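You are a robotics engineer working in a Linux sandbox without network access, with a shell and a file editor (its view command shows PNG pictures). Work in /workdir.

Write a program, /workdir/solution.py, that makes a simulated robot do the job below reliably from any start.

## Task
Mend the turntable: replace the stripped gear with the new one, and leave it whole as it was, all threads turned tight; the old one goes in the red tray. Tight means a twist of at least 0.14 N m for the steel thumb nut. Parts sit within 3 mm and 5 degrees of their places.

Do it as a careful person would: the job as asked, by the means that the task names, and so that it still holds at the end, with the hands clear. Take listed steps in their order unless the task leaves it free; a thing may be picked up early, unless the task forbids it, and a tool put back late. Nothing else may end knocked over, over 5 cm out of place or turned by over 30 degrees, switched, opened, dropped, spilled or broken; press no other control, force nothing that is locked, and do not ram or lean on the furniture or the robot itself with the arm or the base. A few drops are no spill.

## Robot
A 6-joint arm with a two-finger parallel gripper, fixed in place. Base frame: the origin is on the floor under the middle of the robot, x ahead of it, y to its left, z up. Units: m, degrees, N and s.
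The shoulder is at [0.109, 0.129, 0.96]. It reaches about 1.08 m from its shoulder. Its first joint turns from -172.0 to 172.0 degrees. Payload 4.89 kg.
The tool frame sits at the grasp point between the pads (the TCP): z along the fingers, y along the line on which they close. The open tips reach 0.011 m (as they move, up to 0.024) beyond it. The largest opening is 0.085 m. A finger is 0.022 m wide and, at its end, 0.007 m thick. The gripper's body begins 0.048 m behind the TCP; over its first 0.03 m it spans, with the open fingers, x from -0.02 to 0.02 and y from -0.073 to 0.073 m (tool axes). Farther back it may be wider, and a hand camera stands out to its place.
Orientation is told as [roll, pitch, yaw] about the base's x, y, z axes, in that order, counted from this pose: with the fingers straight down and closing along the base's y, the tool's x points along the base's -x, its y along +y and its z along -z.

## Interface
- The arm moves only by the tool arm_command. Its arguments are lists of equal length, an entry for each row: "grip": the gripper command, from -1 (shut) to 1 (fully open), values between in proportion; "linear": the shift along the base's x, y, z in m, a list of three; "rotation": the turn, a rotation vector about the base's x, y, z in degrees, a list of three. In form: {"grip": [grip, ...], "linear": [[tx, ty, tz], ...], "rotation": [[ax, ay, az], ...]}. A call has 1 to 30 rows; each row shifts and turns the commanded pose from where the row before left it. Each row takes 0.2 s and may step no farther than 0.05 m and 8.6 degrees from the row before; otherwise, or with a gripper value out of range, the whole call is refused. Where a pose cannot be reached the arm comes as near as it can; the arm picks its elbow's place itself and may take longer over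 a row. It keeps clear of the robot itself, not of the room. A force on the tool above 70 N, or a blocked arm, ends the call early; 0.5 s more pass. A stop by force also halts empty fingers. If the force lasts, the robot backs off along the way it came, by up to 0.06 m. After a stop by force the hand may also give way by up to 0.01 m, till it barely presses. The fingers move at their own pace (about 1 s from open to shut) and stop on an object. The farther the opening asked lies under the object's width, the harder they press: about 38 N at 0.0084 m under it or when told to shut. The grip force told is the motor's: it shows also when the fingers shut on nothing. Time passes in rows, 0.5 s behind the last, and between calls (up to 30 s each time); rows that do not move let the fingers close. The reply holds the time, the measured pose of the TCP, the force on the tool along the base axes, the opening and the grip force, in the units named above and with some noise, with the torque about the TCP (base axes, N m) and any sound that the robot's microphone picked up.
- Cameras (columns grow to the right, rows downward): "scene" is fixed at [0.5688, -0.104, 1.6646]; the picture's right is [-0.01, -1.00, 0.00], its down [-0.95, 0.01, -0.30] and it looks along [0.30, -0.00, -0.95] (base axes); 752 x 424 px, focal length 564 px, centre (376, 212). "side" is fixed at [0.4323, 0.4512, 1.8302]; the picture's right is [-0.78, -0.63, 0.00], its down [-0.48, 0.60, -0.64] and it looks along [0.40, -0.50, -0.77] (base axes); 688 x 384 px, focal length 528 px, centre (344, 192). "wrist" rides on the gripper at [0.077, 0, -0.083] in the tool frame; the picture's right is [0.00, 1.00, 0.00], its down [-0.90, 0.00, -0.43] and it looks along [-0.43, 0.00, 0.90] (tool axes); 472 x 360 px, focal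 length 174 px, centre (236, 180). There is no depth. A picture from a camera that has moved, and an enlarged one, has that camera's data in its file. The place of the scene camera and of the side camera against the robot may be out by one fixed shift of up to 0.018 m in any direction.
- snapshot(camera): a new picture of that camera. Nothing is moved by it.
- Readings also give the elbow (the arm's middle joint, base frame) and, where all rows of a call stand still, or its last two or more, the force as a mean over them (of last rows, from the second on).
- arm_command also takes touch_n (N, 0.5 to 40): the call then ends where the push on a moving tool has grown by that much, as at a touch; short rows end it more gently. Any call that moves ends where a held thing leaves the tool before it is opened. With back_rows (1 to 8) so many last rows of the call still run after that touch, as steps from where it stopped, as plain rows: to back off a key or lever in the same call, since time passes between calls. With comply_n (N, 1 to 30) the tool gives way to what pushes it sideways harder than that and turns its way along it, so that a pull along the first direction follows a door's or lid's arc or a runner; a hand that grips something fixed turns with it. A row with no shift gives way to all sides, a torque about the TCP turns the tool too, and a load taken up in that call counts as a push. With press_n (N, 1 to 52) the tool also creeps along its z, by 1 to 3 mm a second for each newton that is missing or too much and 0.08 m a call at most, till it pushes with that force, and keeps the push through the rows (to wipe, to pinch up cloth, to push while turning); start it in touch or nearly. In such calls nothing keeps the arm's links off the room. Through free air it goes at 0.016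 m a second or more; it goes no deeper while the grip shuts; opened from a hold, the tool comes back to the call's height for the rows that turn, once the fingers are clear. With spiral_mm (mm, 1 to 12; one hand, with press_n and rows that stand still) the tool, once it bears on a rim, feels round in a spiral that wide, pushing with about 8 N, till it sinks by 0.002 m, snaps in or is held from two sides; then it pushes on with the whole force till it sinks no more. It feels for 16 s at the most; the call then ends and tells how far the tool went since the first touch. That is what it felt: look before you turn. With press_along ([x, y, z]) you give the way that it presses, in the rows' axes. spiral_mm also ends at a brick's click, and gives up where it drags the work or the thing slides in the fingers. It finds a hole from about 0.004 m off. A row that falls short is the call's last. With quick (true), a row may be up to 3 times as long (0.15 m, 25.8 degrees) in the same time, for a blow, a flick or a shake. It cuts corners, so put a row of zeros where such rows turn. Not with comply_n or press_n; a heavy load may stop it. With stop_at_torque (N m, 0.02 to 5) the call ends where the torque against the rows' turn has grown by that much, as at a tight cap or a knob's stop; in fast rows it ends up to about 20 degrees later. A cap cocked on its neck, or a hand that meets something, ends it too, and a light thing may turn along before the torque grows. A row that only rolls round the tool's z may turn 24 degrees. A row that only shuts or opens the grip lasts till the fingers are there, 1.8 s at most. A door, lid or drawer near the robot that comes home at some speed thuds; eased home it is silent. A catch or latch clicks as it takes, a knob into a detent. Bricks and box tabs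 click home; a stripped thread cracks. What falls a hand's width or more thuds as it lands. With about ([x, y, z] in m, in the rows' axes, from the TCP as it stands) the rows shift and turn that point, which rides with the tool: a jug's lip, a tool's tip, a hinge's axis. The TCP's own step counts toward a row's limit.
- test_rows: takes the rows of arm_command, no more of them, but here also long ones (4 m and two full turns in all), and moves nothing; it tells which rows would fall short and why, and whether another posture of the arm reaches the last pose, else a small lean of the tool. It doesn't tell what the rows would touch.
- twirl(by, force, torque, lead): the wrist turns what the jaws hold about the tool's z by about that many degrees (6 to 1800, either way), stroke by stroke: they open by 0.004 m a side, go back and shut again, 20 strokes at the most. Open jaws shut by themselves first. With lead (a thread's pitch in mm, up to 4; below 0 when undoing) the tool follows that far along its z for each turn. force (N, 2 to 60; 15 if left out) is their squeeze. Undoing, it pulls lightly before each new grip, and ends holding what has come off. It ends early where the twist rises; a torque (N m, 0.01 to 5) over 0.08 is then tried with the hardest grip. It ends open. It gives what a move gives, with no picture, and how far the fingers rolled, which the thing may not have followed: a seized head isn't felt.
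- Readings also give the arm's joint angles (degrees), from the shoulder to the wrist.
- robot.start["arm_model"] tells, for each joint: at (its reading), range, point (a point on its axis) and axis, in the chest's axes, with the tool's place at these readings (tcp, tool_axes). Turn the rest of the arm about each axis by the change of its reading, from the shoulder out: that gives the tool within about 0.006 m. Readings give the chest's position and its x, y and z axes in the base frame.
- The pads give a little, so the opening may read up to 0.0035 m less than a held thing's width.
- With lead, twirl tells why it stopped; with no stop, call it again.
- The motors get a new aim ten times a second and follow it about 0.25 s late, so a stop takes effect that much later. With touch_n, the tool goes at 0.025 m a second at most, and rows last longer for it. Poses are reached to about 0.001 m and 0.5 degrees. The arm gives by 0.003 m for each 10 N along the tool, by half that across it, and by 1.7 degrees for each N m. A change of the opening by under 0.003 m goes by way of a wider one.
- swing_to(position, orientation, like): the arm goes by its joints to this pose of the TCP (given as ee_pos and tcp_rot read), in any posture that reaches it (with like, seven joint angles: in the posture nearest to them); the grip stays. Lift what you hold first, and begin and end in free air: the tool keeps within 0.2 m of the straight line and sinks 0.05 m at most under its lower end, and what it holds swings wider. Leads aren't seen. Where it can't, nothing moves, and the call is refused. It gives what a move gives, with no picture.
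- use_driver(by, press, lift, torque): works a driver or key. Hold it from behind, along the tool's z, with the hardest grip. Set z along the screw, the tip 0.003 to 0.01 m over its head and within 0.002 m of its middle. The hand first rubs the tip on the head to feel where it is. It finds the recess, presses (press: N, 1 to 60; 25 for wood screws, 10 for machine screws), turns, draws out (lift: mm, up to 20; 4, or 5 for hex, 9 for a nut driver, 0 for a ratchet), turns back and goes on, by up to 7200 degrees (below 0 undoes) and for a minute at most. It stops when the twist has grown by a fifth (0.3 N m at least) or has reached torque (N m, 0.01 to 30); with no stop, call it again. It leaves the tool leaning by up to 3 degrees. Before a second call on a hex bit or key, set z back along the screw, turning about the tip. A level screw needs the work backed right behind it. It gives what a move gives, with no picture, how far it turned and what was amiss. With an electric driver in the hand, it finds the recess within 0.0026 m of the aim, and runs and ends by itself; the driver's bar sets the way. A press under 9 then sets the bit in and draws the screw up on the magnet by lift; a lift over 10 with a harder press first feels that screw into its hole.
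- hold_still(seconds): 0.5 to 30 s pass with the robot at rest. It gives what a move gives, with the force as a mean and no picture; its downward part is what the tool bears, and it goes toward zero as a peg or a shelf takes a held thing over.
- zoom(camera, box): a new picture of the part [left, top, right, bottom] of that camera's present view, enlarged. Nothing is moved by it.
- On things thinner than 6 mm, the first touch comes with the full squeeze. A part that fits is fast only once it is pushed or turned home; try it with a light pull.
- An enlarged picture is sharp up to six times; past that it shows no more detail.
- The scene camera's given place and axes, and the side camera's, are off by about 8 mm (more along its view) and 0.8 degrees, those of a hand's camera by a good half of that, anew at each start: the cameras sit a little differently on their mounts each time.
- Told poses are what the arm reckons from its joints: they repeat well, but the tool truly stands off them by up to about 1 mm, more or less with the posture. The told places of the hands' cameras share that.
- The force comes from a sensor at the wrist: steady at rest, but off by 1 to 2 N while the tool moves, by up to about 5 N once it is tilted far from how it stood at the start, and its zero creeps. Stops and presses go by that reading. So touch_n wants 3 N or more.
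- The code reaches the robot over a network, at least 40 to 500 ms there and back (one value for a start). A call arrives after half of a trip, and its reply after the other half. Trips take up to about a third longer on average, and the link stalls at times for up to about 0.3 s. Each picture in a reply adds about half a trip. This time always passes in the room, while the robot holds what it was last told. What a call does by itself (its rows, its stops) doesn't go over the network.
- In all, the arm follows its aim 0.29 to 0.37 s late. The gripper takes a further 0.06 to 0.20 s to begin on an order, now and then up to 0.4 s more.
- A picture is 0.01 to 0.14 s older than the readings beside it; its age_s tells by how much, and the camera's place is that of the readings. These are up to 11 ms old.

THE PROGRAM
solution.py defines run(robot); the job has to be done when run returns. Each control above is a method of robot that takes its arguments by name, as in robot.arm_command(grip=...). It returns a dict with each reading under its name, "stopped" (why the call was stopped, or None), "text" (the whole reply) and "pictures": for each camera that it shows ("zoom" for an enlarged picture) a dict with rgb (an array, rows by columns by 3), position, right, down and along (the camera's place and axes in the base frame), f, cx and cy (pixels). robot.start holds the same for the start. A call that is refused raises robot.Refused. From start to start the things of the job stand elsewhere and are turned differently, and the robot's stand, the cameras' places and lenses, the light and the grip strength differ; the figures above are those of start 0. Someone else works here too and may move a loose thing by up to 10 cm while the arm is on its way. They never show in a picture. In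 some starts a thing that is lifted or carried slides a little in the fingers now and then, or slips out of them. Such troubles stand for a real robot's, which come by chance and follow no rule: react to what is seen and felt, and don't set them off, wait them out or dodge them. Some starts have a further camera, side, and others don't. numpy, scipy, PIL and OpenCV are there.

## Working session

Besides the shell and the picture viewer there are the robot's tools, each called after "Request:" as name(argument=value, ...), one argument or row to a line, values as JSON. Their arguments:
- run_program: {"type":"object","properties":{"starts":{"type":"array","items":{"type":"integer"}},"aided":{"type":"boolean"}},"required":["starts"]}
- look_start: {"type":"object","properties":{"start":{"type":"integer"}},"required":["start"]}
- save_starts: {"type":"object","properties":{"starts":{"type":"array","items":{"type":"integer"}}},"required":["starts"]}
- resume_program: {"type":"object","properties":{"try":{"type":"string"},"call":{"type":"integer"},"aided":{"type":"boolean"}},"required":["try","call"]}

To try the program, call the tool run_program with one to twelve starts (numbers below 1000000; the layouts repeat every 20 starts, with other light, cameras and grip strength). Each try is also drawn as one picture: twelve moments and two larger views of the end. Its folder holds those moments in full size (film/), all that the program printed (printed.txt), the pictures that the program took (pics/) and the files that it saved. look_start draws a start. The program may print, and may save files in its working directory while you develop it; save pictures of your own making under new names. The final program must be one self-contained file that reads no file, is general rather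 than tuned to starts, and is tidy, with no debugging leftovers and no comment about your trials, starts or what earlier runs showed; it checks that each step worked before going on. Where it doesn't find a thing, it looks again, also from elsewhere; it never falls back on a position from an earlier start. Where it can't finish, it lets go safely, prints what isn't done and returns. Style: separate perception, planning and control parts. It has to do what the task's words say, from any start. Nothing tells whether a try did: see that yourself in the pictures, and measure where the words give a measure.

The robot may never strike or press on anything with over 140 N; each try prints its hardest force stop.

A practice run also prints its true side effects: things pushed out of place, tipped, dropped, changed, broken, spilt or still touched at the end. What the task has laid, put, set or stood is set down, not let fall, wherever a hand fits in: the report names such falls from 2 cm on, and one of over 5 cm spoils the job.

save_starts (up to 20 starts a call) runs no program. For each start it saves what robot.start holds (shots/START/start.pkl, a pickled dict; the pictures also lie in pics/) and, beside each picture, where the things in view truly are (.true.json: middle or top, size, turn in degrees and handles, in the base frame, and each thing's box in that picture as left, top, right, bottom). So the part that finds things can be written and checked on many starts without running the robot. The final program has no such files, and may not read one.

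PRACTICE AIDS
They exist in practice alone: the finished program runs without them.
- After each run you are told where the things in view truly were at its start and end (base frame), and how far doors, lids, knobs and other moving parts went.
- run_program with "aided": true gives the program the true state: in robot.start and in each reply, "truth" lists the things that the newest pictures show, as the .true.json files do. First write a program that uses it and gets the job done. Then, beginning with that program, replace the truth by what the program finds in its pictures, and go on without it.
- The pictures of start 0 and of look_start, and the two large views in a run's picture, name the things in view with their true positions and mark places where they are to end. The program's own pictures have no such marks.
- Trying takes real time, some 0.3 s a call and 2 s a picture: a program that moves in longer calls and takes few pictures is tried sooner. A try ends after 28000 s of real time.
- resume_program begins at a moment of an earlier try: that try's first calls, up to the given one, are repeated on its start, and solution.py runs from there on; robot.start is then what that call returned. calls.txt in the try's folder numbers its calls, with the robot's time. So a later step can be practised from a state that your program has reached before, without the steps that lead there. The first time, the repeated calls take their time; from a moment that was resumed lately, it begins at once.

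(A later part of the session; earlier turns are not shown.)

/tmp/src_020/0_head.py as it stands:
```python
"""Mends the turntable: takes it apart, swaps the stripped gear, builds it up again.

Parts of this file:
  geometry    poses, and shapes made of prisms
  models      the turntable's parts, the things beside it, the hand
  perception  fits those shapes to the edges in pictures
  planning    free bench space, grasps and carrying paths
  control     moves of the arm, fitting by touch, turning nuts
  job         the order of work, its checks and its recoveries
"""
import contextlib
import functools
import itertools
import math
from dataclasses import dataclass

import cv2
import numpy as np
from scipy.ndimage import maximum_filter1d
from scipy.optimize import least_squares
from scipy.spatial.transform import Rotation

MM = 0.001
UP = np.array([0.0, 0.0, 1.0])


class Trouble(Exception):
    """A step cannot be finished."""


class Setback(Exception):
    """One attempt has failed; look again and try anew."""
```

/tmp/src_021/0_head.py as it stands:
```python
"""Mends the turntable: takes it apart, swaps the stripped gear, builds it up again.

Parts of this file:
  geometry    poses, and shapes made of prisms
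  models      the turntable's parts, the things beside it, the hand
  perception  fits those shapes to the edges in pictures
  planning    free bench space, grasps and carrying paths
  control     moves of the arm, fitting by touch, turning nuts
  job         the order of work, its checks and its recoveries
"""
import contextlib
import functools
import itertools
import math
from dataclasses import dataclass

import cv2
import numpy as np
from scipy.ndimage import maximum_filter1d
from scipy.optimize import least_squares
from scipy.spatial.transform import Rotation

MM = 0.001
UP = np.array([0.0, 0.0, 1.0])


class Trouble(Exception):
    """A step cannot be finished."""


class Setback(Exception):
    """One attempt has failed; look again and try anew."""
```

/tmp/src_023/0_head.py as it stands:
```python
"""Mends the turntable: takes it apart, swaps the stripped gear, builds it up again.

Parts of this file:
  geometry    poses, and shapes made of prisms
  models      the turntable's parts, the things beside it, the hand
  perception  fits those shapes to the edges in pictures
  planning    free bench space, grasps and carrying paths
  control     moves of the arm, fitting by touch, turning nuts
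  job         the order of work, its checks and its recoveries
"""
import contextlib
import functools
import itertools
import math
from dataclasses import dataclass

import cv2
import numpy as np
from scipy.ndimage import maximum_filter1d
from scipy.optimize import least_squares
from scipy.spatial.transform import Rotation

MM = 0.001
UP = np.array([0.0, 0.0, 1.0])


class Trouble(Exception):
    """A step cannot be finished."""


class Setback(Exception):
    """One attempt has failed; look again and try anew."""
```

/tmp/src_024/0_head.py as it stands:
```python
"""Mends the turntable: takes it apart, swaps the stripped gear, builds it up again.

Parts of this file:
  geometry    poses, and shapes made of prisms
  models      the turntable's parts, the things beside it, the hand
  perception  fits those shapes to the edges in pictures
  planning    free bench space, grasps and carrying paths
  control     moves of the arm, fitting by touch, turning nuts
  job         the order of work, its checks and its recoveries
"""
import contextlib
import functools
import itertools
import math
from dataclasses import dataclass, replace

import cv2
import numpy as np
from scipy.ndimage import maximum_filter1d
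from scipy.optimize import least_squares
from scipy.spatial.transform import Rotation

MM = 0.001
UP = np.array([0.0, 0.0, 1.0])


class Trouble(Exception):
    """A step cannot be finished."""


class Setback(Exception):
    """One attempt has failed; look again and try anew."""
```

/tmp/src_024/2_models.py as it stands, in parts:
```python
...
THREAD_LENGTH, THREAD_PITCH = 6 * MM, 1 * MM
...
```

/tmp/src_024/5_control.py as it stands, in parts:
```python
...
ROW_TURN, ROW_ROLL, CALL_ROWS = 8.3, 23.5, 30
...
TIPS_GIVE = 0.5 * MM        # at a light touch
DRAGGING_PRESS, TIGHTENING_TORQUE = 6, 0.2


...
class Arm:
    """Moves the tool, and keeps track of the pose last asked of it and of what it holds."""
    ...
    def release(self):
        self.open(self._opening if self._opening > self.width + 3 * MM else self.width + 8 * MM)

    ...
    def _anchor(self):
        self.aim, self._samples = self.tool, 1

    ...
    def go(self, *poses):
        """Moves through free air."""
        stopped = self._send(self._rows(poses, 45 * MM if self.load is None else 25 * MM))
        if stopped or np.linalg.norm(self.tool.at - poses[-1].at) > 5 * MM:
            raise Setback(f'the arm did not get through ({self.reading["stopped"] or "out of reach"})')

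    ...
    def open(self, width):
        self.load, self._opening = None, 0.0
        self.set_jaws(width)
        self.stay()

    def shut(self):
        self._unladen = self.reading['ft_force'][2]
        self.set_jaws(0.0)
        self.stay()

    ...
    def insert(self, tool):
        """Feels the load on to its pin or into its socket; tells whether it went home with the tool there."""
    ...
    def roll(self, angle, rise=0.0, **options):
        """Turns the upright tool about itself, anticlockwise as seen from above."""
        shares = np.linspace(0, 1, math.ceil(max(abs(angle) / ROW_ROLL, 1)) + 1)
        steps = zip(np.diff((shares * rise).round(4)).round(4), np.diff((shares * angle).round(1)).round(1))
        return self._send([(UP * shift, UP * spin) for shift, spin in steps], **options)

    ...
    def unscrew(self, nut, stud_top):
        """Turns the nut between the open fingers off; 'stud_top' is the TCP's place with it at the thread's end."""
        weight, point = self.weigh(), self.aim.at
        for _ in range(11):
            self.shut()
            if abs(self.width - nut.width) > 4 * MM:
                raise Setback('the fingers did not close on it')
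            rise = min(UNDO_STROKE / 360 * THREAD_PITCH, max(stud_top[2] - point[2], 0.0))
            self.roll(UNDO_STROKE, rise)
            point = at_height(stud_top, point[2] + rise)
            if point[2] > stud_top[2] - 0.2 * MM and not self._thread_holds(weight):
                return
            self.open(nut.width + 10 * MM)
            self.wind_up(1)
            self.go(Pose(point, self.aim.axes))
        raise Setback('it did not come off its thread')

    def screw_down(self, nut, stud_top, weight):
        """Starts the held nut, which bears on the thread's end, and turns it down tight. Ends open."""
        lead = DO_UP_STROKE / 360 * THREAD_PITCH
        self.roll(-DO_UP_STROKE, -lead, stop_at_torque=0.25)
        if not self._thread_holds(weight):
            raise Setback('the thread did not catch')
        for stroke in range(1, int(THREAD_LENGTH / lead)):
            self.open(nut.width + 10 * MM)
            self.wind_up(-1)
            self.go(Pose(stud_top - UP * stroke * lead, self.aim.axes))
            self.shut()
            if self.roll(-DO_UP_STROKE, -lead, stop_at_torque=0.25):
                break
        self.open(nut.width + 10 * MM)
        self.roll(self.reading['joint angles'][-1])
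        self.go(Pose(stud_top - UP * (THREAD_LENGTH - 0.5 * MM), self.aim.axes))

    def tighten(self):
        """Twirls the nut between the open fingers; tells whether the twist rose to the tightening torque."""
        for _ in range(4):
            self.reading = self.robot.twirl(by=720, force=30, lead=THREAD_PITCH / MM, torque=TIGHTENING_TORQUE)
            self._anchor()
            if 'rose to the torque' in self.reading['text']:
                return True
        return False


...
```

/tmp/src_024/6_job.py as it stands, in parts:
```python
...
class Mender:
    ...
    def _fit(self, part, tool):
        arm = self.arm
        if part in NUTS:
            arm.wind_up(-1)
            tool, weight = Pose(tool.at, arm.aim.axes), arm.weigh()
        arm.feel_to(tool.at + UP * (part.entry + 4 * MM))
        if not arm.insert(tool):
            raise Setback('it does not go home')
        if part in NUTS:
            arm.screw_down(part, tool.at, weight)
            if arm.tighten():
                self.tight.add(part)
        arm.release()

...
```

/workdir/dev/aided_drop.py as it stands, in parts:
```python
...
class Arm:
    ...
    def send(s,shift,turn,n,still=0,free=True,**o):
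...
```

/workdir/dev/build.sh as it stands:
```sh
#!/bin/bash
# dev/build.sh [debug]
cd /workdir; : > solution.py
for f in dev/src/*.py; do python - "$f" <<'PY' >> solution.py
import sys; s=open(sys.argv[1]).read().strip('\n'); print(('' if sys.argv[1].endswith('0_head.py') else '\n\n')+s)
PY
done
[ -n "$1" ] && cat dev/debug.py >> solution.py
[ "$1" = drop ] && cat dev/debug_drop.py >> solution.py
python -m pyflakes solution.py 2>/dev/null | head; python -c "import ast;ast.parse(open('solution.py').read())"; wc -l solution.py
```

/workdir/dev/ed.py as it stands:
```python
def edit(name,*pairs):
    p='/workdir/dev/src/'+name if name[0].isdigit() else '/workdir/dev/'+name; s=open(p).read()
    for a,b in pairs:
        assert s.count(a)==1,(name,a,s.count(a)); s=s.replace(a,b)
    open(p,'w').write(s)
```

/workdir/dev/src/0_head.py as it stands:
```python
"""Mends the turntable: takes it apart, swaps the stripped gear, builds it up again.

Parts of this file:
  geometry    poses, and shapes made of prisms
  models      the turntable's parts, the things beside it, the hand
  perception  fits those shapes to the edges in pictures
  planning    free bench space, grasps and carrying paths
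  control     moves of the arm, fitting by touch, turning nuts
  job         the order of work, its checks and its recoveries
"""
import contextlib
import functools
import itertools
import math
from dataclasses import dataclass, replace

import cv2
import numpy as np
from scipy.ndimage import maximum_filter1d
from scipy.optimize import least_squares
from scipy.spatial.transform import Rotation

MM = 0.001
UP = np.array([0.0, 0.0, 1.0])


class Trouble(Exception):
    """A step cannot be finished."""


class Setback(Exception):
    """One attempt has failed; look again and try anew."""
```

```bash
cd /workdir; cat > solution.py <<'EOF'
def run(robot):
    def yaws():
        t = robot.snapshot(camera='wrist')['truth']
        return [x['yaw'] for x in t if ('nut' in x['name'] and x['centre'][2] > .78) or 'plate' in x['name']]
    def rows(g, a, n, **k): return robot.arm_command(grip=[g]*n, linear=[[0,0,0]]*n, rotation=[[0,0,a]]*n, **k)
    OPEN = -0.25
    y0 = rows(OPEN, 0, 1)['tcp_rot'][2]
    def stroke(a, n, **k):
        y = rows(-1, 0, 1)
        r = rows(-1, a, n, **k); s = rows(OPEN, 0, 1); d = y0 - s['tcp_rot'][2]
        m = int(abs(d) / 23) + 1; rows(OPEN, round(d / m, 1), m)
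        return f"fingers {r['tcp_rot'][2] - y['tcp_rot'][2]:.0f} M {y['moment'][2]}>{r['moment'][2]} {'STOP' if r['stopped'] else ''} {yaws()} grip {y['gripper_force']} {'CRACK' if 'crack' in r['text'] else ''}"
    print('loosen', stroke(10, 5))
    for t in (0.06, 0.1, 0.1, 0.14, 0.14, 0.18, 0.18, 0.22, 0.22, 0.26, 0.3):
        print(t, stroke(-2, 25, stop_at_torque=t))
    for a, n in ((-23.5, 2), (-8, 6), (-4, 12), (-4, 24)):
        print('loosen', stroke(5, 4)); print(a, n, stroke(a, n)); print('again', stroke(a, n))
EOF
```

```text
(no output)
```

Request:
resume_program(
  try="025_start204",
  call=386,
  aided=true,
)

```text
start 204: the program ran to its end; ended at 914 s after 121 calls; force stops 0; side effects: none; picture: runs/029_start204/film.png
truly, at the start (base frame, m): new gear middle [0.839, -0.238, 0.771], turned 166.0 degrees; black step gear middle [0.74, -0.077, 0.766], turned -90.0 degrees; brass step gear middle [0.74, -0.106, 0.771], turned -90.0 degrees; aluminium bearing plate middle [0.74, -0.081, 0.786], turned -90.0 degrees; turntable motor middle [0.74, -0.13, 0.796], turned -90.0 degrees; blue index disc middle [0.74, -0.043, 0.8], turned -90.0 degrees; turntable deck middle [0.74, -0.043, 0.811], turned -90.0 degrees; steel thumb nut middle [0.74, 0.012, 0.795], turned -90.0 degrees; steel thumb nut middle [0.74, -0.173, 0.795], turned -90.0 degrees; stripped gear middle [0.74, -0.043, 0.783], turned -90.0 degrees; red tray top [0.695, -0.305, 0.744], turned -90.0 degrees; purple tank wagon middle [0.603, -0.51, 0.756], turned -93.0 degrees; white goods wagon middle [0.603, -0.567, 0.756], turned -88.0 degrees; blue coal wagon middle [0.603, -0.624, 0.751], turned -90.0 degrees
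truly, at the end (base frame, m): new gear middle [0.74, -0.043, 0.783], turned -103.0 degrees; black step gear middle [0.74, -0.077, 0.766], turned -90.0 degrees; brass step gear middle [0.74, -0.105, 0.771], turned -90.0 degrees; aluminium bearing plate middle [0.74, -0.081, 0.786], turned -90.0 degrees; turntable motor middle [0.865, -0.16, 0.767], turned -90.0 degrees; blue index disc middle [0.74, 0.08, 0.744], turned -90.0 degrees; turntable deck middle [0.84, -0.041, 0.747], turned -90.0 degrees; steel thumb nut middle [0.74, 0.012, 0.795], turned 66.0 degrees; steel thumb nut middle [0.65, -0.22, 0.745], turned -132.0 degrees; stripped gear middle [0.695, -0.306, 0.775], turned -90.0 degrees; red tray top [0.695, -0.305, 0.744], turned -90.0 degrees; turntable base middle [0.74, -0.08, 0.77], turned -90.0 degrees; wooden motor rest middle [0.865, -0.16, 0.75], turned -90.0 degrees; black switch cap middle [0.81, 0.225, 0.748], turned -90.0 degrees; black switch cap middle [0.87, 0.225, 0.748], turned -90.0 degrees; turntable leaflet middle [1.005, -0.074, 0.873], turned -89.0 degrees
loosen fingers 50 M -0.05>-0.04  [-90.0, 133.0] grip 38.5 
0.06 fingers -32 M 0.01>-0.08 STOP [-90.0, 101.0] grip 38.8 
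0.1 fingers -10 M -0.02>-0.1 STOP [-90.0, 91.0] grip 38.4 
0.1 fingers -1 M -0.03>-0.13 STOP [-90.0, 90.0] grip 38.3 
0.14 fingers -3 M -0.01>-0.14 STOP [-90.0, 88.0] grip 39.1 
0.14 fingers -4 M 0.02>-0.16 STOP [-90.0, 87.0] grip 38.5 
0.18 fingers -8 M -0.05>-0.2 STOP [-90.0, 84.0] grip 39.0 
0.18 fingers -9 M -0.06>-0.19 STOP [-90.0, 84.0] grip 39.2 
0.22 fingers -12 M -0.01>-0.2 STOP [-90.0, 81.0] grip 38.7 
0.22 fingers -13 M -0.03>-0.11 STOP [-90.0, 80.0] grip 38.7 
0.26 fingers -18 M 0.01>-0.17 STOP [-90.0, 77.0] grip 39.3 
0.3 fingers -20 M 0.06>-0.19 STOP [-90.0, 77.0] grip 38.8 
loosen fingers 20 M -0.02>-0.14  [-90.0, 85.0] grip 38.7 
-23.5 2 fingers -46 M 0.01>0.31  [-90.0, 72.0] grip 38.9 
again fingers -46 M -0.03>0.32  [-90.0, 70.0] grip 38.9 
loosen fingers 20 M 0.0>-0.16  [-90.0, 70.0] grip 39.0 
-8 6 fingers -48 M 0.0>0.33  [-90.0, 70.0] grip 38.8 
again fingers -48 M 0.03>0.3  [-90.0, 69.0] grip 39.0 
loosen fingers 20 M -0.07>-0.18  [-90.0, 70.0] grip 38.7 
-4 12 fingers -47 M -0.06>0.28  [-90.0, 69.0] grip 38.4 
again fingers -47 M 0.05>0.3  [-90.0, 68.0] grip 39.2 
loosen fingers 20 M -0.04>-0.21  [-90.0, 68.0] grip 38.7 
-4 24 fingers -95 M 0.03>0.3  [-90.0, 67.0] grip 38.9 
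again fingers -95 M -0.02>0.29  [-90.0, 66.0] grip 38.7
```

```bash
cd /workdir && cp solution.py dev/probe_nut.py; cp dev/solution_v1.py solution.py; grep -c "tighten True" runs/02[0-4]*/log.txt | awk -F: '{s+=$2} END {print "true", s}'; grep -l "tighten False" runs/0*/log.txt | head; grep -h " twirl " runs/0*/log.txt | grep -o "fingers rolled.*" | sed -e 's/fingers rolled: \([0-9]*\).0/\1/' | cut -c1-60 | sort -n | uniq -c | awk '{print $1,$2,$4,$5}' | tr '\n' ';' | cut -c1-1800
```

```text
true 50
3 149', 4', 'stopped:;3 152', 4', 'stopped:;8 153', 4', 'stopped:;6 154', 4', 'stopped:;2 159', 4', 'stopped:;5 220', 4', 'stopped:;12 221', 4', 'stopped:;4 222', 4', 'stopped:;10 223', 4', 'stopped:;3 224', 4', 'stopped:;5 225', 4', 'stopped:;6 226', 4', 'stopped:;1 228', 4', 'stopped:;5 230', 4', 'stopped:;3 231', 4', 'stopped:;1 232', 4', 'stopped:;1 233', 4', 'stopped:;3 234', 4', 'stopped:;3 235', 4', 'stopped:;1 236', 4', 'stopped:;1 237', 4', 'stopped:;1 238', 4', 'stopped:;1 239', 4', 'stopped:;1 240', 4', 'stopped:;1 246', 4', 'stopped:;
```

```bash
cd /workdir; cat > /tmp/p.py <<'EOF'
import sys; sys.path.insert(0,'/workdir/dev')
from ed import edit
edit('5_control.py', ("""DRAGGING_PRESS, TIGHTENING_TORQUE = 6, 0.2
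""", """DRAGGING_PRESS = 6
SEATING_TWIST, FULL_TWIST = 0.2, 0.27
LEAST_TWIST = 0.17          # the 0.14 N m that count as tight, and the sensor's noise
"""), ('''        """Twirls the nut between the open fingers; tells whether the twist rose to the tightening torque."""
        for _ in range(4):
            self.reading = self.robot.twirl(by=720, force=30, lead=THREAD_PITCH / MM, torque=TIGHTENING_TORQUE)
            self._anchor()
            if 'rose to the torque' in self.reading['text']:
                return True
        return False
''', '''        """Twirls the nut between the open fingers till it seats, and twists it home; gives the twist reached."""
        for _ in range(4):
            self.reading = self.robot.twirl(by=720, force=30, lead=THREAD_PITCH / MM, torque=SEATING_TWIST)
            self._anchor()
            if 'rose to the torque' in self.reading['text']:
                break
        return self._twist_home()

    def _twist_home(self):
        """Turns the nut on in plain rows, which unlike a stop by torque do not ease it back. Ends shut."""
        zero, twist = self.reading['moment'][2], 0.0
        self.shut()
        for _ in range(3):
            self.roll(-ROW_ROLL)
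            twist = max(twist, self.reading['moment'][2] - zero)
            if twist > FULL_TWIST:
                break
        return twist
'''), ('''and turns it down tight. Ends open."""''', '''and runs it most of the way down. Ends open."""'''))
edit('6_job.py', ("""            if arm.tighten():
                self.tight.add(part)
""", """            twist = arm.tighten()
            print(f'The {part.name} took a twist of {twist:.2f} N m.')
            if twist > LEAST_TWIST:
                self.tight.add(part)
"""))
EOF
python /tmp/p.py && dev/build.sh && cp solution.py dev/solution_v2.py && cat >> solution.py <<'EOF'


def run(robot):
    def yaws():
        t = robot.snapshot(camera='wrist')['truth']
        return [x['yaw'] for x in t if ('nut' in x['name'] and x['centre'][2] > .78) or 'plate' in x['name']]
    arm = Arm(robot); arm.open(0.032); send = arm._send
    def logged(rows, **k):
        r = send(rows, **k); M.append(arm.reading['moment'][2]); return r
    M = []; arm._send = logged
    print('first', round(arm._twist_home(), 2), M); arm.release(); print(yaws(), arm.width)
    for back in (70, 100, 160):
        arm.shut(); arm.roll(back); arm.open(0.032); arm.roll(arm.reading['joint angles'][-1]); print('loosened', yaws())
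        M.clear(); print('tighten', round(arm.tighten(), 2), M); arm.release(); print(yaws())
EOF
```

```text
2031 solution.py
```

Request:
resume_program(
  try="025_start204",
  call=386,
  aided=true,
)

```text
start 204: the program ran to its end; ended at 839 s after 40 calls; force stops 0; side effects: none; picture: runs/030_start204/film.png
truly, at the start (base frame, m): new gear middle [0.839, -0.238, 0.771], turned 166.0 degrees; black step gear middle [0.74, -0.077, 0.766], turned -90.0 degrees; brass step gear middle [0.74, -0.106, 0.771], turned -90.0 degrees; aluminium bearing plate middle [0.74, -0.081, 0.786], turned -90.0 degrees; turntable motor middle [0.74, -0.13, 0.796], turned -90.0 degrees; blue index disc middle [0.74, -0.043, 0.8], turned -90.0 degrees; turntable deck middle [0.74, -0.043, 0.811], turned -90.0 degrees; steel thumb nut middle [0.74, 0.012, 0.795], turned -90.0 degrees; steel thumb nut middle [0.74, -0.173, 0.795], turned -90.0 degrees; stripped gear middle [0.74, -0.043, 0.783], turned -90.0 degrees; red tray top [0.695, -0.305, 0.744], turned -90.0 degrees; purple tank wagon middle [0.603, -0.51, 0.756], turned -93.0 degrees; white goods wagon middle [0.603, -0.567, 0.756], turned -88.0 degrees; blue coal wagon middle [0.603, -0.624, 0.751], turned -90.0 degrees
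truly, at the end (base frame, m): new gear middle [0.74, -0.043, 0.783], turned -103.0 degrees; black step gear middle [0.74, -0.077, 0.766], turned -90.0 degrees; brass step gear middle [0.74, -0.105, 0.771], turned -90.0 degrees; aluminium bearing plate middle [0.74, -0.081, 0.786], turned -90.0 degrees; turntable motor middle [0.865, -0.16, 0.767], turned -90.0 degrees; blue index disc middle [0.74, 0.08, 0.744], turned -90.0 degrees; turntable deck middle [0.84, -0.041, 0.747], turned -90.0 degrees; steel thumb nut middle [0.74, 0.012, 0.795], turned 73.0 degrees; steel thumb nut middle [0.65, -0.22, 0.745], turned -132.0 degrees; stripped gear middle [0.695, -0.306, 0.775], turned -90.0 degrees; red tray top [0.695, -0.305, 0.744], turned -90.0 degrees; turntable base middle [0.74, -0.08, 0.77], turned -90.0 degrees; wooden motor rest middle [0.865, -0.16, 0.75], turned -90.0 degrees; black switch cap middle [0.81, 0.225, 0.748], turned -90.0 degrees; black switch cap middle [0.87, 0.225, 0.748], turned -90.0 degrees; turntable leaflet middle [1.005, -0.074, 0.873], turned -89.0 degrees
first 0.31 [-0.05, 0.23, 0.3]
[-90.0, 73.0] 0.0308
loosened [-90.0, 132.0]
tighten 0.36 [0.02, 0.24, 0.33]
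[-90.0, 74.0]
loosened [-90.0, 165.0]
tighten 0.21 [-0.04, 0.19, 0.19, 0.19]
[-90.0, 71.0]
loosened [-90.0, -141.0]
tighten 0.32 [-0.02, 0.24, 0.31]
[-90.0, 73.0]
```

```bash
cd /workdir && dev/build.sh && cmp solution.py dev/solution_v2.py
```

```text
2031 solution.py
```

```bash
cd /workdir && cat > /tmp/p.py <<'EOF'
import sys; sys.path.insert(0,'/workdir/dev')
from ed import edit
edit('5_control.py', ("""        self.open(nut.width + 10 * MM)
        self.roll(self.reading['joint angles'][-1])
        self.go(""", """        self.open(nut.width + 10 * MM)
        self.go("""), ("""        for _ in range(4):
            self.reading = self.robot.twirl(by=720, force=30, lead=THREAD_PITCH / MM, torque=SEATING_TWIST)
            self._anchor()
            if 'rose to the torque' in self.reading['text']:
                break
        return self._twist_home()
""", """        for _ in range(4):
            self.roll(self.reading['joint angles'][-1])
            self.reading = self.robot.twirl(by=720, force=30, lead=THREAD_PITCH / MM, torque=SEATING_TWIST)
            self._anchor()
            twist = self._twist_home()
            if twist > LEAST_TWIST:
                break
        return twist
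"""), ("""do not ease it back. Ends shut.""", """do not ease it back. Ends open."""), ("""            if twist > FULL_TWIST:
                break
        return twist
""", """            if twist > FULL_TWIST:
                break
        self.release()
        return twist
"""))
EOF
python /tmp/p.py && dev/build.sh && cp solution.py dev/solution_v2.py && grep -n "def screw_down" -A42 solution.py && md5sum solution.py
```

```text
2033 solution.py
1478:    def screw_down(self, nut, stud_top, weight):
1479-        """Starts the held nut, which bears on the thread's end, and runs it most of the way down. Ends open."""
1480-        lead = DO_UP_STROKE / 360 * THREAD_PITCH
1481-        self.roll(-DO_UP_STROKE, -lead, stop_at_torque=0.25)
1482-        if not self._thread_holds(weight):
1483-            raise Setback('the thread did not catch')
1484-        for stroke in range(1, int(THREAD_LENGTH / lead)):
1485-            self.open(nut.width + 10 * MM)
1486-            self.wind_up(-1)
1487-            self.go(Pose(stud_top - UP * stroke * lead, self.aim.axes))
1488-            self.shut()
1489-            if self.roll(-DO_UP_STROKE, -lead, stop_at_torque=0.25):
1490-                break
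1491-        self.open(nut.width + 10 * MM)
1492-        self.go(Pose(stud_top - UP * (THREAD_LENGTH - 0.5 * MM), self.aim.axes))
1493-
1494-    def tighten(self):
1495-        """Twirls the nut between the open fingers till it seats, and twists it home; gives the twist reached."""
1496-        for _ in range(4):
1497-            self.roll(self.reading['joint angles'][-1])
1498-            self.reading = self.robot.twirl(by=720, force=30, lead=THREAD_PITCH / MM, torque=SEATING_TWIST)
1499-            self._anchor()
1500-            twist = self._twist_home()
1501-            if twist > LEAST_TWIST:
1502-                break
1503-        return twist
1504-
1505-    def _twist_home(self):
1506-        """Turns the nut on in plain rows, which unlike a stop by torque do not ease it back. Ends open."""
1507-        zero, twist = self.reading['moment'][2], 0.0
1508-        self.shut()
1509-        for _ in range(3):
1510-            self.roll(-ROW_ROLL)
1511-            twist = max(twist, self.reading['moment'][2] - zero)
1512-            if twist > FULL_TWIST:
1513-                break
1514-        self.release()
1515-        return twist
1516-
1517-
1518-class Eye:
1519-    """The camera on the hand."""
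1520-
49a0c494aa0ba88bc44fc08748f45c90  solution.py
```

Request:
run_program(
  starts=[210,211,212,213,214,215,216,217,218,219],
  aided=false,
)

```text
start 210: the program ran to its end; ended at 982 s after 518 calls; force stops 0; side effects: none; picture: runs/031_start210/film.png
truly, at the start (base frame, m): new gear middle [0.813, -0.303, 0.771], turned -137.0 degrees; black step gear middle [0.74, -0.077, 0.766], turned -90.0 degrees; brass step gear middle [0.74, -0.106, 0.771], turned -90.0 degrees; aluminium bearing plate middle [0.74, -0.081, 0.786], turned -90.0 degrees; turntable motor middle [0.74, -0.13, 0.796], turned -90.0 degrees; blue index disc middle [0.74, -0.043, 0.8], turned -90.0 degrees; turntable deck middle [0.74, -0.043, 0.811], turned -90.0 degrees; steel thumb nut middle [0.74, -0.173, 0.795], turned -90.0 degrees; stripped gear middle [0.74, -0.043, 0.783], turned -90.0 degrees; red tray top [0.695, -0.305, 0.744], turned -90.0 degrees; turntable base middle [0.74, -0.08, 0.77], turned -90.0 degrees; black switch cap middle [0.81, 0.225, 0.748], turned -90.0 degrees; curve tile middle [0.788, 0.294, 0.751], turned -94.0 degrees; black switch cap middle [0.87, 0.225, 0.748], turned -90.0 degrees; wooden motor rest middle [0.865, -0.16, 0.75], turned -90.0 degrees; buffer stop tile middle [0.705, 0.377, 0.751], turned 2.0 degrees
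truly, at the end (base frame, m): new gear middle [0.74, -0.043, 0.783], turned -47.0 degrees; black step gear middle [0.74, -0.077, 0.766], turned -90.0 degrees; brass step gear middle [0.74, -0.106, 0.771], turned -90.0 degrees; aluminium bearing plate middle [0.74, -0.081, 0.786], turned -90.0 degrees; turntable motor middle [0.741, -0.131, 0.796], turned -89.0 degrees; blue index disc middle [0.74, -0.044, 0.8], turned -90.0 degrees; turntable deck middle [0.74, -0.044, 0.811], turned -90.0 degrees; steel thumb nut middle [0.74, -0.173, 0.795], turned 81.0 degrees; stripped gear middle [0.696, -0.305, 0.775], turned 180.0 degrees; red tray top [0.695, -0.305, 0.744], turned -90.0 degrees; turntable base middle [0.74, -0.08, 0.77], turned -90.0 degrees; black switch cap middle [0.81, 0.225, 0.748], turned -90.0 degrees; curve tile middle [0.788, 0.294, 0.751], turned -94.0 degrees; black switch cap middle [0.87, 0.225, 0.748], turned -90.0 degrees; wooden motor rest middle [0.865, -0.16, 0.75], turned -90.0 degrees; buffer stop tile middle [0.705, 0.377, 0.751], turned 2.0 degrees
The thumb nut at the deck took a twist of 0.26 N m.
The thumb nut at the motor took a twist of 0.34 N m.
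The turntable is mended, and the stripped gear is in the red tray.

start 211: the program ran to its end; ended at 1301 s after 588 calls; force stops 0; side effects: none; picture: runs/031_start211/film.png
truly, at the start (base frame, m): new gear middle [0.95, -0.161, 0.771], turned -176.0 degrees; black step gear middle [0.74, 0.073, 0.766], turned -90.0 degrees; brass step gear middle [0.74, 0.044, 0.771], turned -90.0 degrees; aluminium bearing plate middle [0.74, 0.069, 0.786], turned -90.0 degrees; turntable motor middle [0.74, 0.02, 0.796], turned -90.0 degrees; blue index disc middle [0.74, 0.107, 0.8], turned -90.0 degrees; turntable deck middle [0.74, 0.107, 0.811], turned -90.0 degrees; steel thumb nut middle [0.74, -0.023, 0.795], turned -90.0 degrees; stripped gear middle [0.74, 0.107, 0.783], turned -90.0 degrees; red tray top [0.695, -0.155, 0.744], turned -90.0 degrees
truly, at the end (base frame, m): new gear middle [0.74, 0.107, 0.783], turned -86.0 degrees; black step gear middle [0.74, 0.073, 0.766], turned -90.0 degrees; brass step gear middle [0.74, 0.045, 0.771], turned -90.0 degrees; aluminium bearing plate middle [0.74, 0.07, 0.786], turned -90.0 degrees; turntable motor middle [0.74, 0.021, 0.796], turned -90.0 degrees; blue index disc middle [0.74, 0.108, 0.8], turned -91.0 degrees; turntable deck middle [0.74, 0.107, 0.811], turned -90.0 degrees; steel thumb nut middle [0.74, -0.023, 0.795], turned 72.0 degrees; stripped gear middle [0.694, -0.155, 0.775], turned 179.0 degrees; red tray top [0.695, -0.155, 0.744], turned -90.0 degrees
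taking off the bearing plate: the bearing plate slipped out of the fingers; trying again
fitting the thumb nut at the deck: the thumb nut at the deck is not where it was; trying again
The thumb nut at the deck took a twist of 0.31 N m.
The thumb nut at the motor took a twist of 0.27 N m.
The turntable is mended, and the stripped gear is in the red tray.

start 212: the program ran to its end; ended at 986 s after 517 calls; force stops 0; side effects: none; picture: runs/031_start212/film.png
truly, at the start (base frame, m): new gear middle [0.856, -0.298, 0.771], turned 86.0 degrees; black step gear middle [0.74, -0.127, 0.766], turned -90.0 degrees; brass step gear middle [0.74, -0.156, 0.771], turned -90.0 degrees; aluminium bearing plate middle [0.74, -0.131, 0.786], turned -90.0 degrees; turntable motor middle [0.74, -0.18, 0.796], turned -90.0 degrees; blue index disc middle [0.74, -0.093, 0.8], turned -90.0 degrees; turntable deck middle [0.74, -0.093, 0.811], turned -90.0 degrees; steel thumb nut middle [0.74, -0.038, 0.795], turned -90.0 degrees; steel thumb nut middle [0.74, -0.223, 0.795], turned -90.0 degrees; stripped gear middle [0.74, -0.093, 0.783], turned -90.0 degrees; red tray top [0.734, -0.359, 0.744], turned -66.0 degrees; purple tank wagon middle [0.603, -0.56, 0.756], turned -93.0 degrees
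truly, at the end (base frame, m): new gear middle [0.741, -0.093, 0.783], turned 175.0 degrees; black step gear middle [0.741, -0.126, 0.766], turned -91.0 degrees; brass step gear middle [0.74, -0.155, 0.771], turned -91.0 degrees; aluminium bearing plate middle [0.741, -0.13, 0.786], turned -91.0 degrees; turntable motor middle [0.74, -0.18, 0.796], turned -91.0 degrees; blue index disc middle [0.741, -0.093, 0.8], turned -90.0 degrees; turntable deck middle [0.741, -0.093, 0.811], turned -91.0 degrees; steel thumb nut middle [0.741, -0.038, 0.795], turned 75.0 degrees; steel thumb nut middle [0.74, -0.223, 0.795], turned 75.0 degrees; stripped gear middle [0.735, -0.359, 0.775], turned -156.0 degrees; red tray top [0.734, -0.359, 0.744], turned -66.0 degrees; purple tank wagon middle [0.603, -0.56, 0.756], turned -93.0 degrees
The thumb nut at the deck took a twist of 0.32 N m.
The thumb nut at the motor took a twist of 0.31 N m.
The turntable is mended, and the stripped gear is in the red tray.

start 213: the program ran to its end; ended at 1037 s after 523 calls; force stops 0; side effects: none; picture: runs/031_start213/film.png
truly, at the start (base frame, m): new gear middle [0.868, 0.061, 0.771], turned 6.0 degrees; black step gear middle [0.74, 0.023, 0.766], turned -90.0 degrees; brass step gear middle [0.74, -0.006, 0.771], turned -90.0 degrees; aluminium bearing plate middle [0.74, 0.019, 0.786], turned -90.0 degrees; turntable motor middle [0.74, -0.03, 0.796], turned -90.0 degrees; blue index disc middle [0.74, 0.057, 0.8], turned -90.0 degrees; turntable deck middle [0.74, 0.057, 0.811], turned -90.0 degrees; steel thumb nut middle [0.74, 0.112, 0.795], turned -90.0 degrees; steel thumb nut middle [0.74, -0.073, 0.795], turned -90.0 degrees; stripped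 gear middle [0.74, 0.057, 0.783], turned -90.0 degrees; red tray top [0.695, -0.205, 0.744], turned -90.0 degrees; turntable base middle [0.74, 0.02, 0.77], turned -90.0 degrees; black switch cap middle [0.81, 0.325, 0.748], turned -90.0 degrees
truly, at the end (base frame, m): new gear middle [0.74, 0.057, 0.783], turned 81.0 degrees; black step gear middle [0.74, 0.023, 0.766], turned -90.0 degrees; brass step gear middle [0.74, -0.006, 0.771], turned -90.0 degrees; aluminium bearing plate middle [0.74, 0.02, 0.786], turned -91.0 degrees; turntable motor middle [0.74, -0.03, 0.796], turned -88.0 degrees; blue index disc middle [0.74, 0.057, 0.8], turned -91.0 degrees; turntable deck middle [0.74, 0.057, 0.811], turned -90.0 degrees; steel thumb nut middle [0.74, 0.112, 0.795], turned 75.0 degrees; steel thumb nut middle [0.74, -0.073, 0.795], turned 73.0 degrees; stripped gear middle [0.695, -0.205, 0.775], turned 180.0 degrees; red tray top [0.695, -0.205, 0.744], turned -90.0 degrees; turntable base middle [0.74, 0.02, 0.77], turned -90.0 degrees; black switch cap middle [0.81, 0.325, 0.748], turned -90.0 degrees
The thumb nut at the deck took a twist of 0.23 N m.
The thumb nut at the motor took a twist of 0.25 N m.
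The turntable is mended, and the stripped gear is in the red tray.

start 214: the program ran to its end; ended at 1072 s after 523 calls; force stops 0; side effects: none; picture: runs/031_start214/film.png
truly, at the start (base frame, m): new gear middle [0.97, -0.036, 0.771], turned 5.0 degrees; black step gear middle [0.84, -0.077, 0.766], turned -90.0 degrees; brass step gear middle [0.84, -0.106, 0.771], turned -90.0 degrees; aluminium bearing plate middle [0.84, -0.081, 0.786], turned -90.0 degrees; turntable motor middle [0.84, -0.13, 0.796], turned -90.0 degrees; blue index disc middle [0.84, -0.043, 0.8], turned -90.0 degrees; turntable deck middle [0.84, -0.043, 0.811], turned -90.0 degrees; steel thumb nut middle [0.84, 0.012, 0.795], turned -90.0 degrees; steel thumb nut middle [0.84, -0.173, 0.795], turned -90.0 degrees; stripped gear middle [0.84, -0.043, 0.783], turned -90.0 degrees; red tray top [0.811, -0.286, 0.744], turned -121.0 degrees; purple tank wagon middle [0.703, -0.51, 0.756], turned -93.0 degrees; brown railcar middle [0.755, -0.452, 0.756], turned -89.0 degrees
truly, at the end (base frame, m): new gear middle [0.84, -0.043, 0.783], turned 95.0 degrees; black step gear middle [0.84, -0.077, 0.766], turned -90.0 degrees; brass step gear middle [0.84, -0.106, 0.771], turned -90.0 degrees; aluminium bearing plate middle [0.841, -0.081, 0.786], turned -90.0 degrees; turntable motor middle [0.841, -0.13, 0.796], turned -90.0 degrees; blue index disc middle [0.841, -0.043, 0.8], turned -90.0 degrees; turntable deck middle [0.841, -0.043, 0.811], turned -90.0 degrees; steel thumb nut middle [0.84, 0.012, 0.795], turned 72.0 degrees; steel thumb nut middle [0.84, -0.173, 0.795], turned 72.0 degrees; stripped gear middle [0.811, -0.285, 0.775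], turned -121.0 degrees; red tray top [0.811, -0.286, 0.744], turned -121.0 degrees; purple tank wagon middle [0.703, -0.51, 0.756], turned -93.0 degrees; brown railcar middle [0.755, -0.452, 0.756], turned -89.0 degrees
The thumb nut at the deck took a twist of 0.32 N m.
The thumb nut at the motor took a twist of 0.21 N m.
The turntable is mended, and the stripped gear is in the red tray.

start 215: the program ran to its end; ended at 927 s after 527 calls; force stops 0; side effects: none; picture: runs/031_start215/film.png
truly, at the start (base frame, m): new gear middle [0.871, -0.331, 0.771], turned 90.0 degrees; black step gear middle [0.74, -0.077, 0.766], turned -90.0 degrees; brass step gear middle [0.74, -0.106, 0.771], turned -90.0 degrees; aluminium bearing plate middle [0.74, -0.081, 0.786], turned -90.0 degrees; turntable motor middle [0.74, -0.13, 0.796], turned -90.0 degrees; blue index disc middle [0.74, -0.043, 0.8], turned -90.0 degrees; turntable deck middle [0.74, -0.043, 0.811], turned -90.0 degrees; steel thumb nut middle [0.74, -0.173, 0.795], turned -90.0 degrees; stripped gear middle [0.74, -0.043, 0.783], turned -90.0 degrees; red tray top [0.695, -0.305, 0.744], turned -90.0 degrees; red tray middle [0.695, -0.305, 0.755], turned -90.0 degrees; turntable base middle [0.74, -0.08, 0.77], turned -90.0 degrees; brown railcar middle [0.655, -0.452, 0.756], turned -89.0 degrees
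truly, at the end (base frame, m): new gear middle [0.74, -0.043, 0.783], turned 179.0 degrees; black step gear middle [0.74, -0.077, 0.766], turned -91.0 degrees; brass step gear middle [0.74, -0.106, 0.771], turned -90.0 degrees; aluminium bearing plate middle [0.74, -0.08, 0.786], turned -90.0 degrees; turntable motor middle [0.74, -0.13, 0.796], turned -90.0 degrees; blue index disc middle [0.74, -0.043, 0.8], turned -91.0 degrees; turntable deck middle [0.741, -0.043, 0.811], turned -90.0 degrees; steel thumb nut middle [0.739, -0.173, 0.795], turned 74.0 degrees; stripped gear middle [0.695, -0.306, 0.775], turned -90.0 degrees; red tray top [0.695, -0.305, 0.744], turned -90.0 degrees; red tray middle [0.695, -0.305, 0.755], turned -90.0 degrees; turntable base middle [0.74, -0.08, 0.77], turned -90.0 degrees; brown railcar middle [0.655, -0.452, 0.756], turned -89.0 degrees
The thumb nut at the deck took a twist of 0.19 N m.
The thumb nut at the motor took a twist of 0.28 N m.
The turntable is mended, and the stripped gear is in the red tray.

start 216: the program ran to its end; ended at 925 s after 521 calls; force stops 0; side effects: none; picture: runs/031_start216/film.png
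truly, at the start (base frame, m): new gear middle [0.811, -0.178, 0.771], turned 64.0 degrees; black step gear middle [0.69, 0.023, 0.766], turned -90.0 degrees; brass step gear middle [0.69, -0.006, 0.771], turned -90.0 degrees; aluminium bearing plate middle [0.69, 0.019, 0.786], turned -90.0 degrees; turntable motor middle [0.69, -0.03, 0.796], turned -90.0 degrees; blue index disc middle [0.69, 0.057, 0.8], turned -90.0 degrees; turntable deck middle [0.69, 0.057, 0.811], turned -90.0 degrees; steel thumb nut middle [0.69, 0.112, 0.795], turned -90.0 degrees; steel thumb nut middle [0.69, -0.073, 0.795], turned -90.0 degrees; stripped gear middle [0.69, 0.057, 0.783], turned -90.0 degrees; red tray top [0.646, -0.165, 0.744], turned -177.0 degrees; buffer stop tile middle [0.655, 0.477, 0.751], turned 2.0 degrees; curve tile middle [0.738, 0.394, 0.751], turned -94.0 degrees; black switch cap middle [0.76, 0.325, 0.748], turned -90.0 degrees; mirrored points tile middle [0.58, 0.602, 0.751], turned -93.0 degrees; turntable tile middle [0.738, 0.477, 0.751], turned 178.0 degrees
truly, at the end (base frame, m): new gear middle [0.69, 0.057, 0.783], turned 151.0 degrees; black step gear middle [0.69, 0.023, 0.766], turned -90.0 degrees; brass step gear middle [0.69, -0.006, 0.771], turned -90.0 degrees; aluminium bearing plate middle [0.69, 0.02, 0.786], turned -90.0 degrees; turntable motor middle [0.69, -0.03, 0.796], turned -89.0 degrees; blue index disc middle [0.69, 0.057, 0.8], turned -92.0 degrees; turntable deck middle [0.69, 0.057, 0.811], turned -90.0 degrees; steel thumb nut middle [0.69, 0.112, 0.795], turned 72.0 degrees; steel thumb nut middle [0.69, -0.073, 0.795], turned 74.0 degrees; stripped gear middle [0.646, -0.165, 0.775], turned -177.0 degrees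; red tray top [0.646, -0.165, 0.744], turned -177.0 degrees; buffer stop tile middle [0.655, 0.477, 0.751], turned 2.0 degrees; curve tile middle [0.738, 0.394, 0.751], turned -94.0 degrees; black switch cap middle [0.76, 0.325, 0.748], turned -90.0 degrees; mirrored points tile middle [0.58, 0.602, 0.751], turned -93.0 degrees; turntable tile middle [0.738, 0.477, 0.751], turned 178.0 degrees
The thumb nut at the deck took a twist of 0.18 N m.
The thumb nut at the motor took a twist of 0.21 N m.
The turntable is mended, and the stripped gear is in the red tray.

start 217: the program ran to its end; ended at 1735 s after 753 calls; force stops 0; side effects: none; picture: runs/031_start217/film.png
truly, at the start (base frame, m): new gear middle [0.888, -0.266, 0.771], turned -31.0 degrees; black step gear middle [0.79, -0.027, 0.766], turned -90.0 degrees; brass step gear middle [0.79, -0.056, 0.771], turned -90.0 degrees; aluminium bearing plate middle [0.79, -0.031, 0.786], turned -90.0 degrees; turntable motor middle [0.79, -0.08, 0.796], turned -90.0 degrees; blue index disc middle [0.79, 0.007, 0.8], turned -90.0 degrees; turntable deck middle [0.79, 0.007, 0.811], turned -90.0 degrees; steel thumb nut middle [0.79, -0.123, 0.795], turned -90.0 degrees; stripped gear middle [0.79, 0.007, 0.783], turned -90.0 degrees; red tray top [0.745, -0.255, 0.744], turned -90.0 degrees
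truly, at the end (base frame, m): new gear middle [0.79, 0.007, 0.783], turned 58.0 degrees; black step gear middle [0.79, -0.027, 0.766], turned -90.0 degrees; brass step gear middle [0.79, -0.056, 0.771], turned -90.0 degrees; aluminium bearing plate middle [0.79, -0.03, 0.786], turned -90.0 degrees; turntable motor middle [0.79, -0.08, 0.796], turned 0.0 degrees; blue index disc middle [0.79, 0.007, 0.8], turned -90.0 degrees; turntable deck middle [0.791, 0.007, 0.811], turned -90.0 degrees; steel thumb nut middle [0.79, -0.123, 0.795], turned 75.0 degrees; stripped gear middle [0.745, -0.256, 0.775], turned -90.0 degrees; red tray top [0.745, -0.255, 0.744], turned -90.0 degrees
taking off the motor: the motor slipped out of the fingers; trying again
taking off the bearing plate: the bearing plate slipped out of the fingers; trying again
taking off the bearing plate: the bearing plate slipped out of the fingers; trying again
fitting the bearing plate: the bearing plate slipped out of the fingers; trying again
The thumb nut at the deck took a twist of 0.20 N m.
The thumb nut at the motor took a twist of 0.21 N m.
fitting the motor: it has slid in the fingers; trying again
fitting the motor: it has slid in the fingers; trying again
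fitting the motor: it has shifted in the fingers; trying again
The turntable is mended, and the stripped gear is in the red tray.

start 218: the program ran to its end; ended at 1157 s after 541 calls; force stops 0; side effects: none; picture: runs/031_start218/film.png
truly, at the start (base frame, m): new gear middle [0.916, -0.31, 0.771], turned -82.0 degrees; black step gear middle [0.84, -0.077, 0.766], turned -90.0 degrees; brass step gear middle [0.84, -0.106, 0.771], turned -90.0 degrees; aluminium bearing plate middle [0.84, -0.081, 0.786], turned -90.0 degrees; turntable motor middle [0.84, -0.13, 0.796], turned -90.0 degrees; blue index disc middle [0.84, -0.043, 0.8], turned -90.0 degrees; turntable deck middle [0.84, -0.043, 0.811], turned -90.0 degrees; steel thumb nut middle [0.84, -0.173, 0.795], turned -90.0 degrees; stripped gear middle [0.84, -0.043, 0.783], turned -90.0 degrees; red tray top [0.795, -0.305, 0.744], turned -90.0 degrees; purple tank wagon middle [0.703, -0.51, 0.756], turned -93.0 degrees; white goods wagon middle [0.703, -0.567, 0.756], turned -88.0 degrees; brown railcar middle [0.755, -0.452, 0.756], turned -89.0 degrees; blue coal wagon middle [0.703, -0.624, 0.751], turned -90.0 degrees; yellow tank wagon middle [0.703, -0.681, 0.756], turned -92.0 degrees
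truly, at the end (base frame, m): new gear middle [0.841, -0.043, 0.783], turned 6.0 degrees; black step gear middle [0.841, -0.077, 0.766], turned -90.0 degrees; brass step gear middle [0.84, -0.106, 0.771], turned -90.0 degrees; aluminium bearing plate middle [0.84, -0.08, 0.786], turned -91.0 degrees; turntable motor middle [0.84, -0.13, 0.796], turned -91.0 degrees; blue index disc middle [0.841, -0.043, 0.8], turned -90.0 degrees; turntable deck middle [0.841, -0.043, 0.811], turned -90.0 degrees; steel thumb nut middle [0.84, -0.173, 0.795], turned 77.0 degrees; stripped gear middle [0.795, -0.306, 0.775], turned -90.0 degrees; red tray top [0.795, -0.305, 0.744], turned -90.0 degrees; purple tank wagon middle [0.703, -0.51, 0.756], turned -93.0 degrees; white goods wagon middle [0.703, -0.567, 0.756], turned -88.0 degrees; brown railcar middle [0.755, -0.452, 0.756], turned -89.0 degrees; blue coal wagon middle [0.703, -0.624, 0.751], turned -90.0 degrees; yellow tank wagon middle [0.703, -0.681, 0.756], turned -92.0 degrees
fitting the new gear: the new gear is not where it was; trying again
The thumb nut at the deck took a twist of 0.19 N m.
The thumb nut at the motor took a twist of 0.29 N m.
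The turntable is mended, and the stripped gear is in the red tray.

start 219: the program ran to its end; ended at 1079 s after 561 calls; force stops 0; side effects: none; picture: runs/031_start219/film.png
truly, at the start (base frame, m): new gear middle [0.902, -0.279, 0.771], turned 170.0 degrees; black step gear middle [0.79, -0.077, 0.766], turned -90.0 degrees; brass step gear middle [0.79, -0.106, 0.771], turned -90.0 degrees; aluminium bearing plate middle [0.79, -0.081, 0.786], turned -90.0 degrees; turntable motor middle [0.79, -0.13, 0.796], turned -90.0 degrees; blue index disc middle [0.79, -0.043, 0.8], turned -90.0 degrees; turntable deck middle [0.79, -0.043, 0.811], turned -90.0 degrees; steel thumb nut middle [0.79, -0.173, 0.795], turned -90.0 degrees; stripped gear middle [0.79, -0.043, 0.783], turned -90.0 degrees; red tray top [0.745, -0.305, 0.744], turned -90.0 degrees; red tray middle [0.745, -0.305, 0.755], turned -90.0 degrees; turntable base middle [0.79, -0.08, 0.77], turned -90.0 degrees; brown railcar middle [0.705, -0.452, 0.756], turned -89.0 degrees; purple tank wagon middle [0.653, -0.51, 0.756], turned -93.0 degrees
truly, at the end (base frame, m): new gear middle [0.79, -0.043, 0.783], turned -100.0 degrees; black step gear middle [0.79, -0.077, 0.766], turned -90.0 degrees; brass step gear middle [0.79, -0.106, 0.771], turned -90.0 degrees; aluminium bearing plate middle [0.791, -0.081, 0.786], turned -90.0 degrees; turntable motor middle [0.791, -0.131, 0.796], turned -90.0 degrees; blue index disc middle [0.79, -0.043, 0.8], turned -90.0 degrees; turntable deck middle [0.791, -0.043, 0.811], turned -90.0 degrees; steel thumb nut middle [0.79, -0.173, 0.795], turned 84.0 degrees; stripped gear middle [0.745, -0.306, 0.775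], turned -90.0 degrees; red tray top [0.745, -0.305, 0.744], turned -90.0 degrees; red tray middle [0.745, -0.305, 0.755], turned -90.0 degrees; brown railcar middle [0.705, -0.452, 0.756], turned -89.0 degrees; turntable base middle [0.79, -0.08, 0.77], turned -90.0 degrees; purple tank wagon middle [0.653, -0.51, 0.756], turned -93.0 degrees
taking off the bearing plate: it has shifted in the fingers; trying again
taking off the bearing plate: the bearing plate slipped out of the fingers; trying again
taking off the bearing plate: the bearing plate slipped out of the fingers; trying again
The thumb nut at the deck took a twist of 0.21 N m.
The thumb nut at the motor took a twist of 0.33 N m.
The turntable is mended, and the stripped gear is in the red tray.
```

```bash
cd /workdir; ls runs/031_start217/pics | grep png | head -14 | tr '\n' ' '; ls runs/031_start217/pics | grep png | tail -12 | tr '\n' ' '; python - <<'EOF'
import glob, cv2, numpy as np
f=sorted(glob.glob('runs/031_start217/pics/*zoom*.png'))
ims=[cv2.resize(cv2.imread(p),(400,305)) for p in f[:7]+f[-5:]]
cv2.imwrite('/tmp/m.png',np.vstack([np.hstack(ims[i:i+4]) for i in (0,4,8)]))
ims=[]
for s in range(210,220):
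    im=cv2.imread(sorted(glob.glob(f'runs/031_start{s}/film/*.png'))[-1]); im=cv2.resize(im,(640,360)); cv2.putText(im,str(s),(8,28),0,0.9,(255,255,255),2); ims.append(im)
ims+= [np.zeros_like(ims[0])]*2
cv2.imwrite('/tmp/e.png',np.vstack([np.hstack(ims[i:i+3]) for i in (0,3,6,9)]))
EOF
```

```text
000_scene.png 000_side.png 000_wrist.png 001_scene.png 002_wrist.png 003_side.png 006_wrist.png 008_wrist.png 011_zoom.png 013_zoom.png 016_zoom.png 018_zoom.png 021_zoom.png 023_zoom.png 773_zoom.png 778_zoom.png 780_zoom.png 787_zoom.png 788_zoom.png 790_zoom.png 793_zoom.png 798_zoom.png 800_zoom.png 807_zoom.png 808_zoom.png 811_zoom.png 
```

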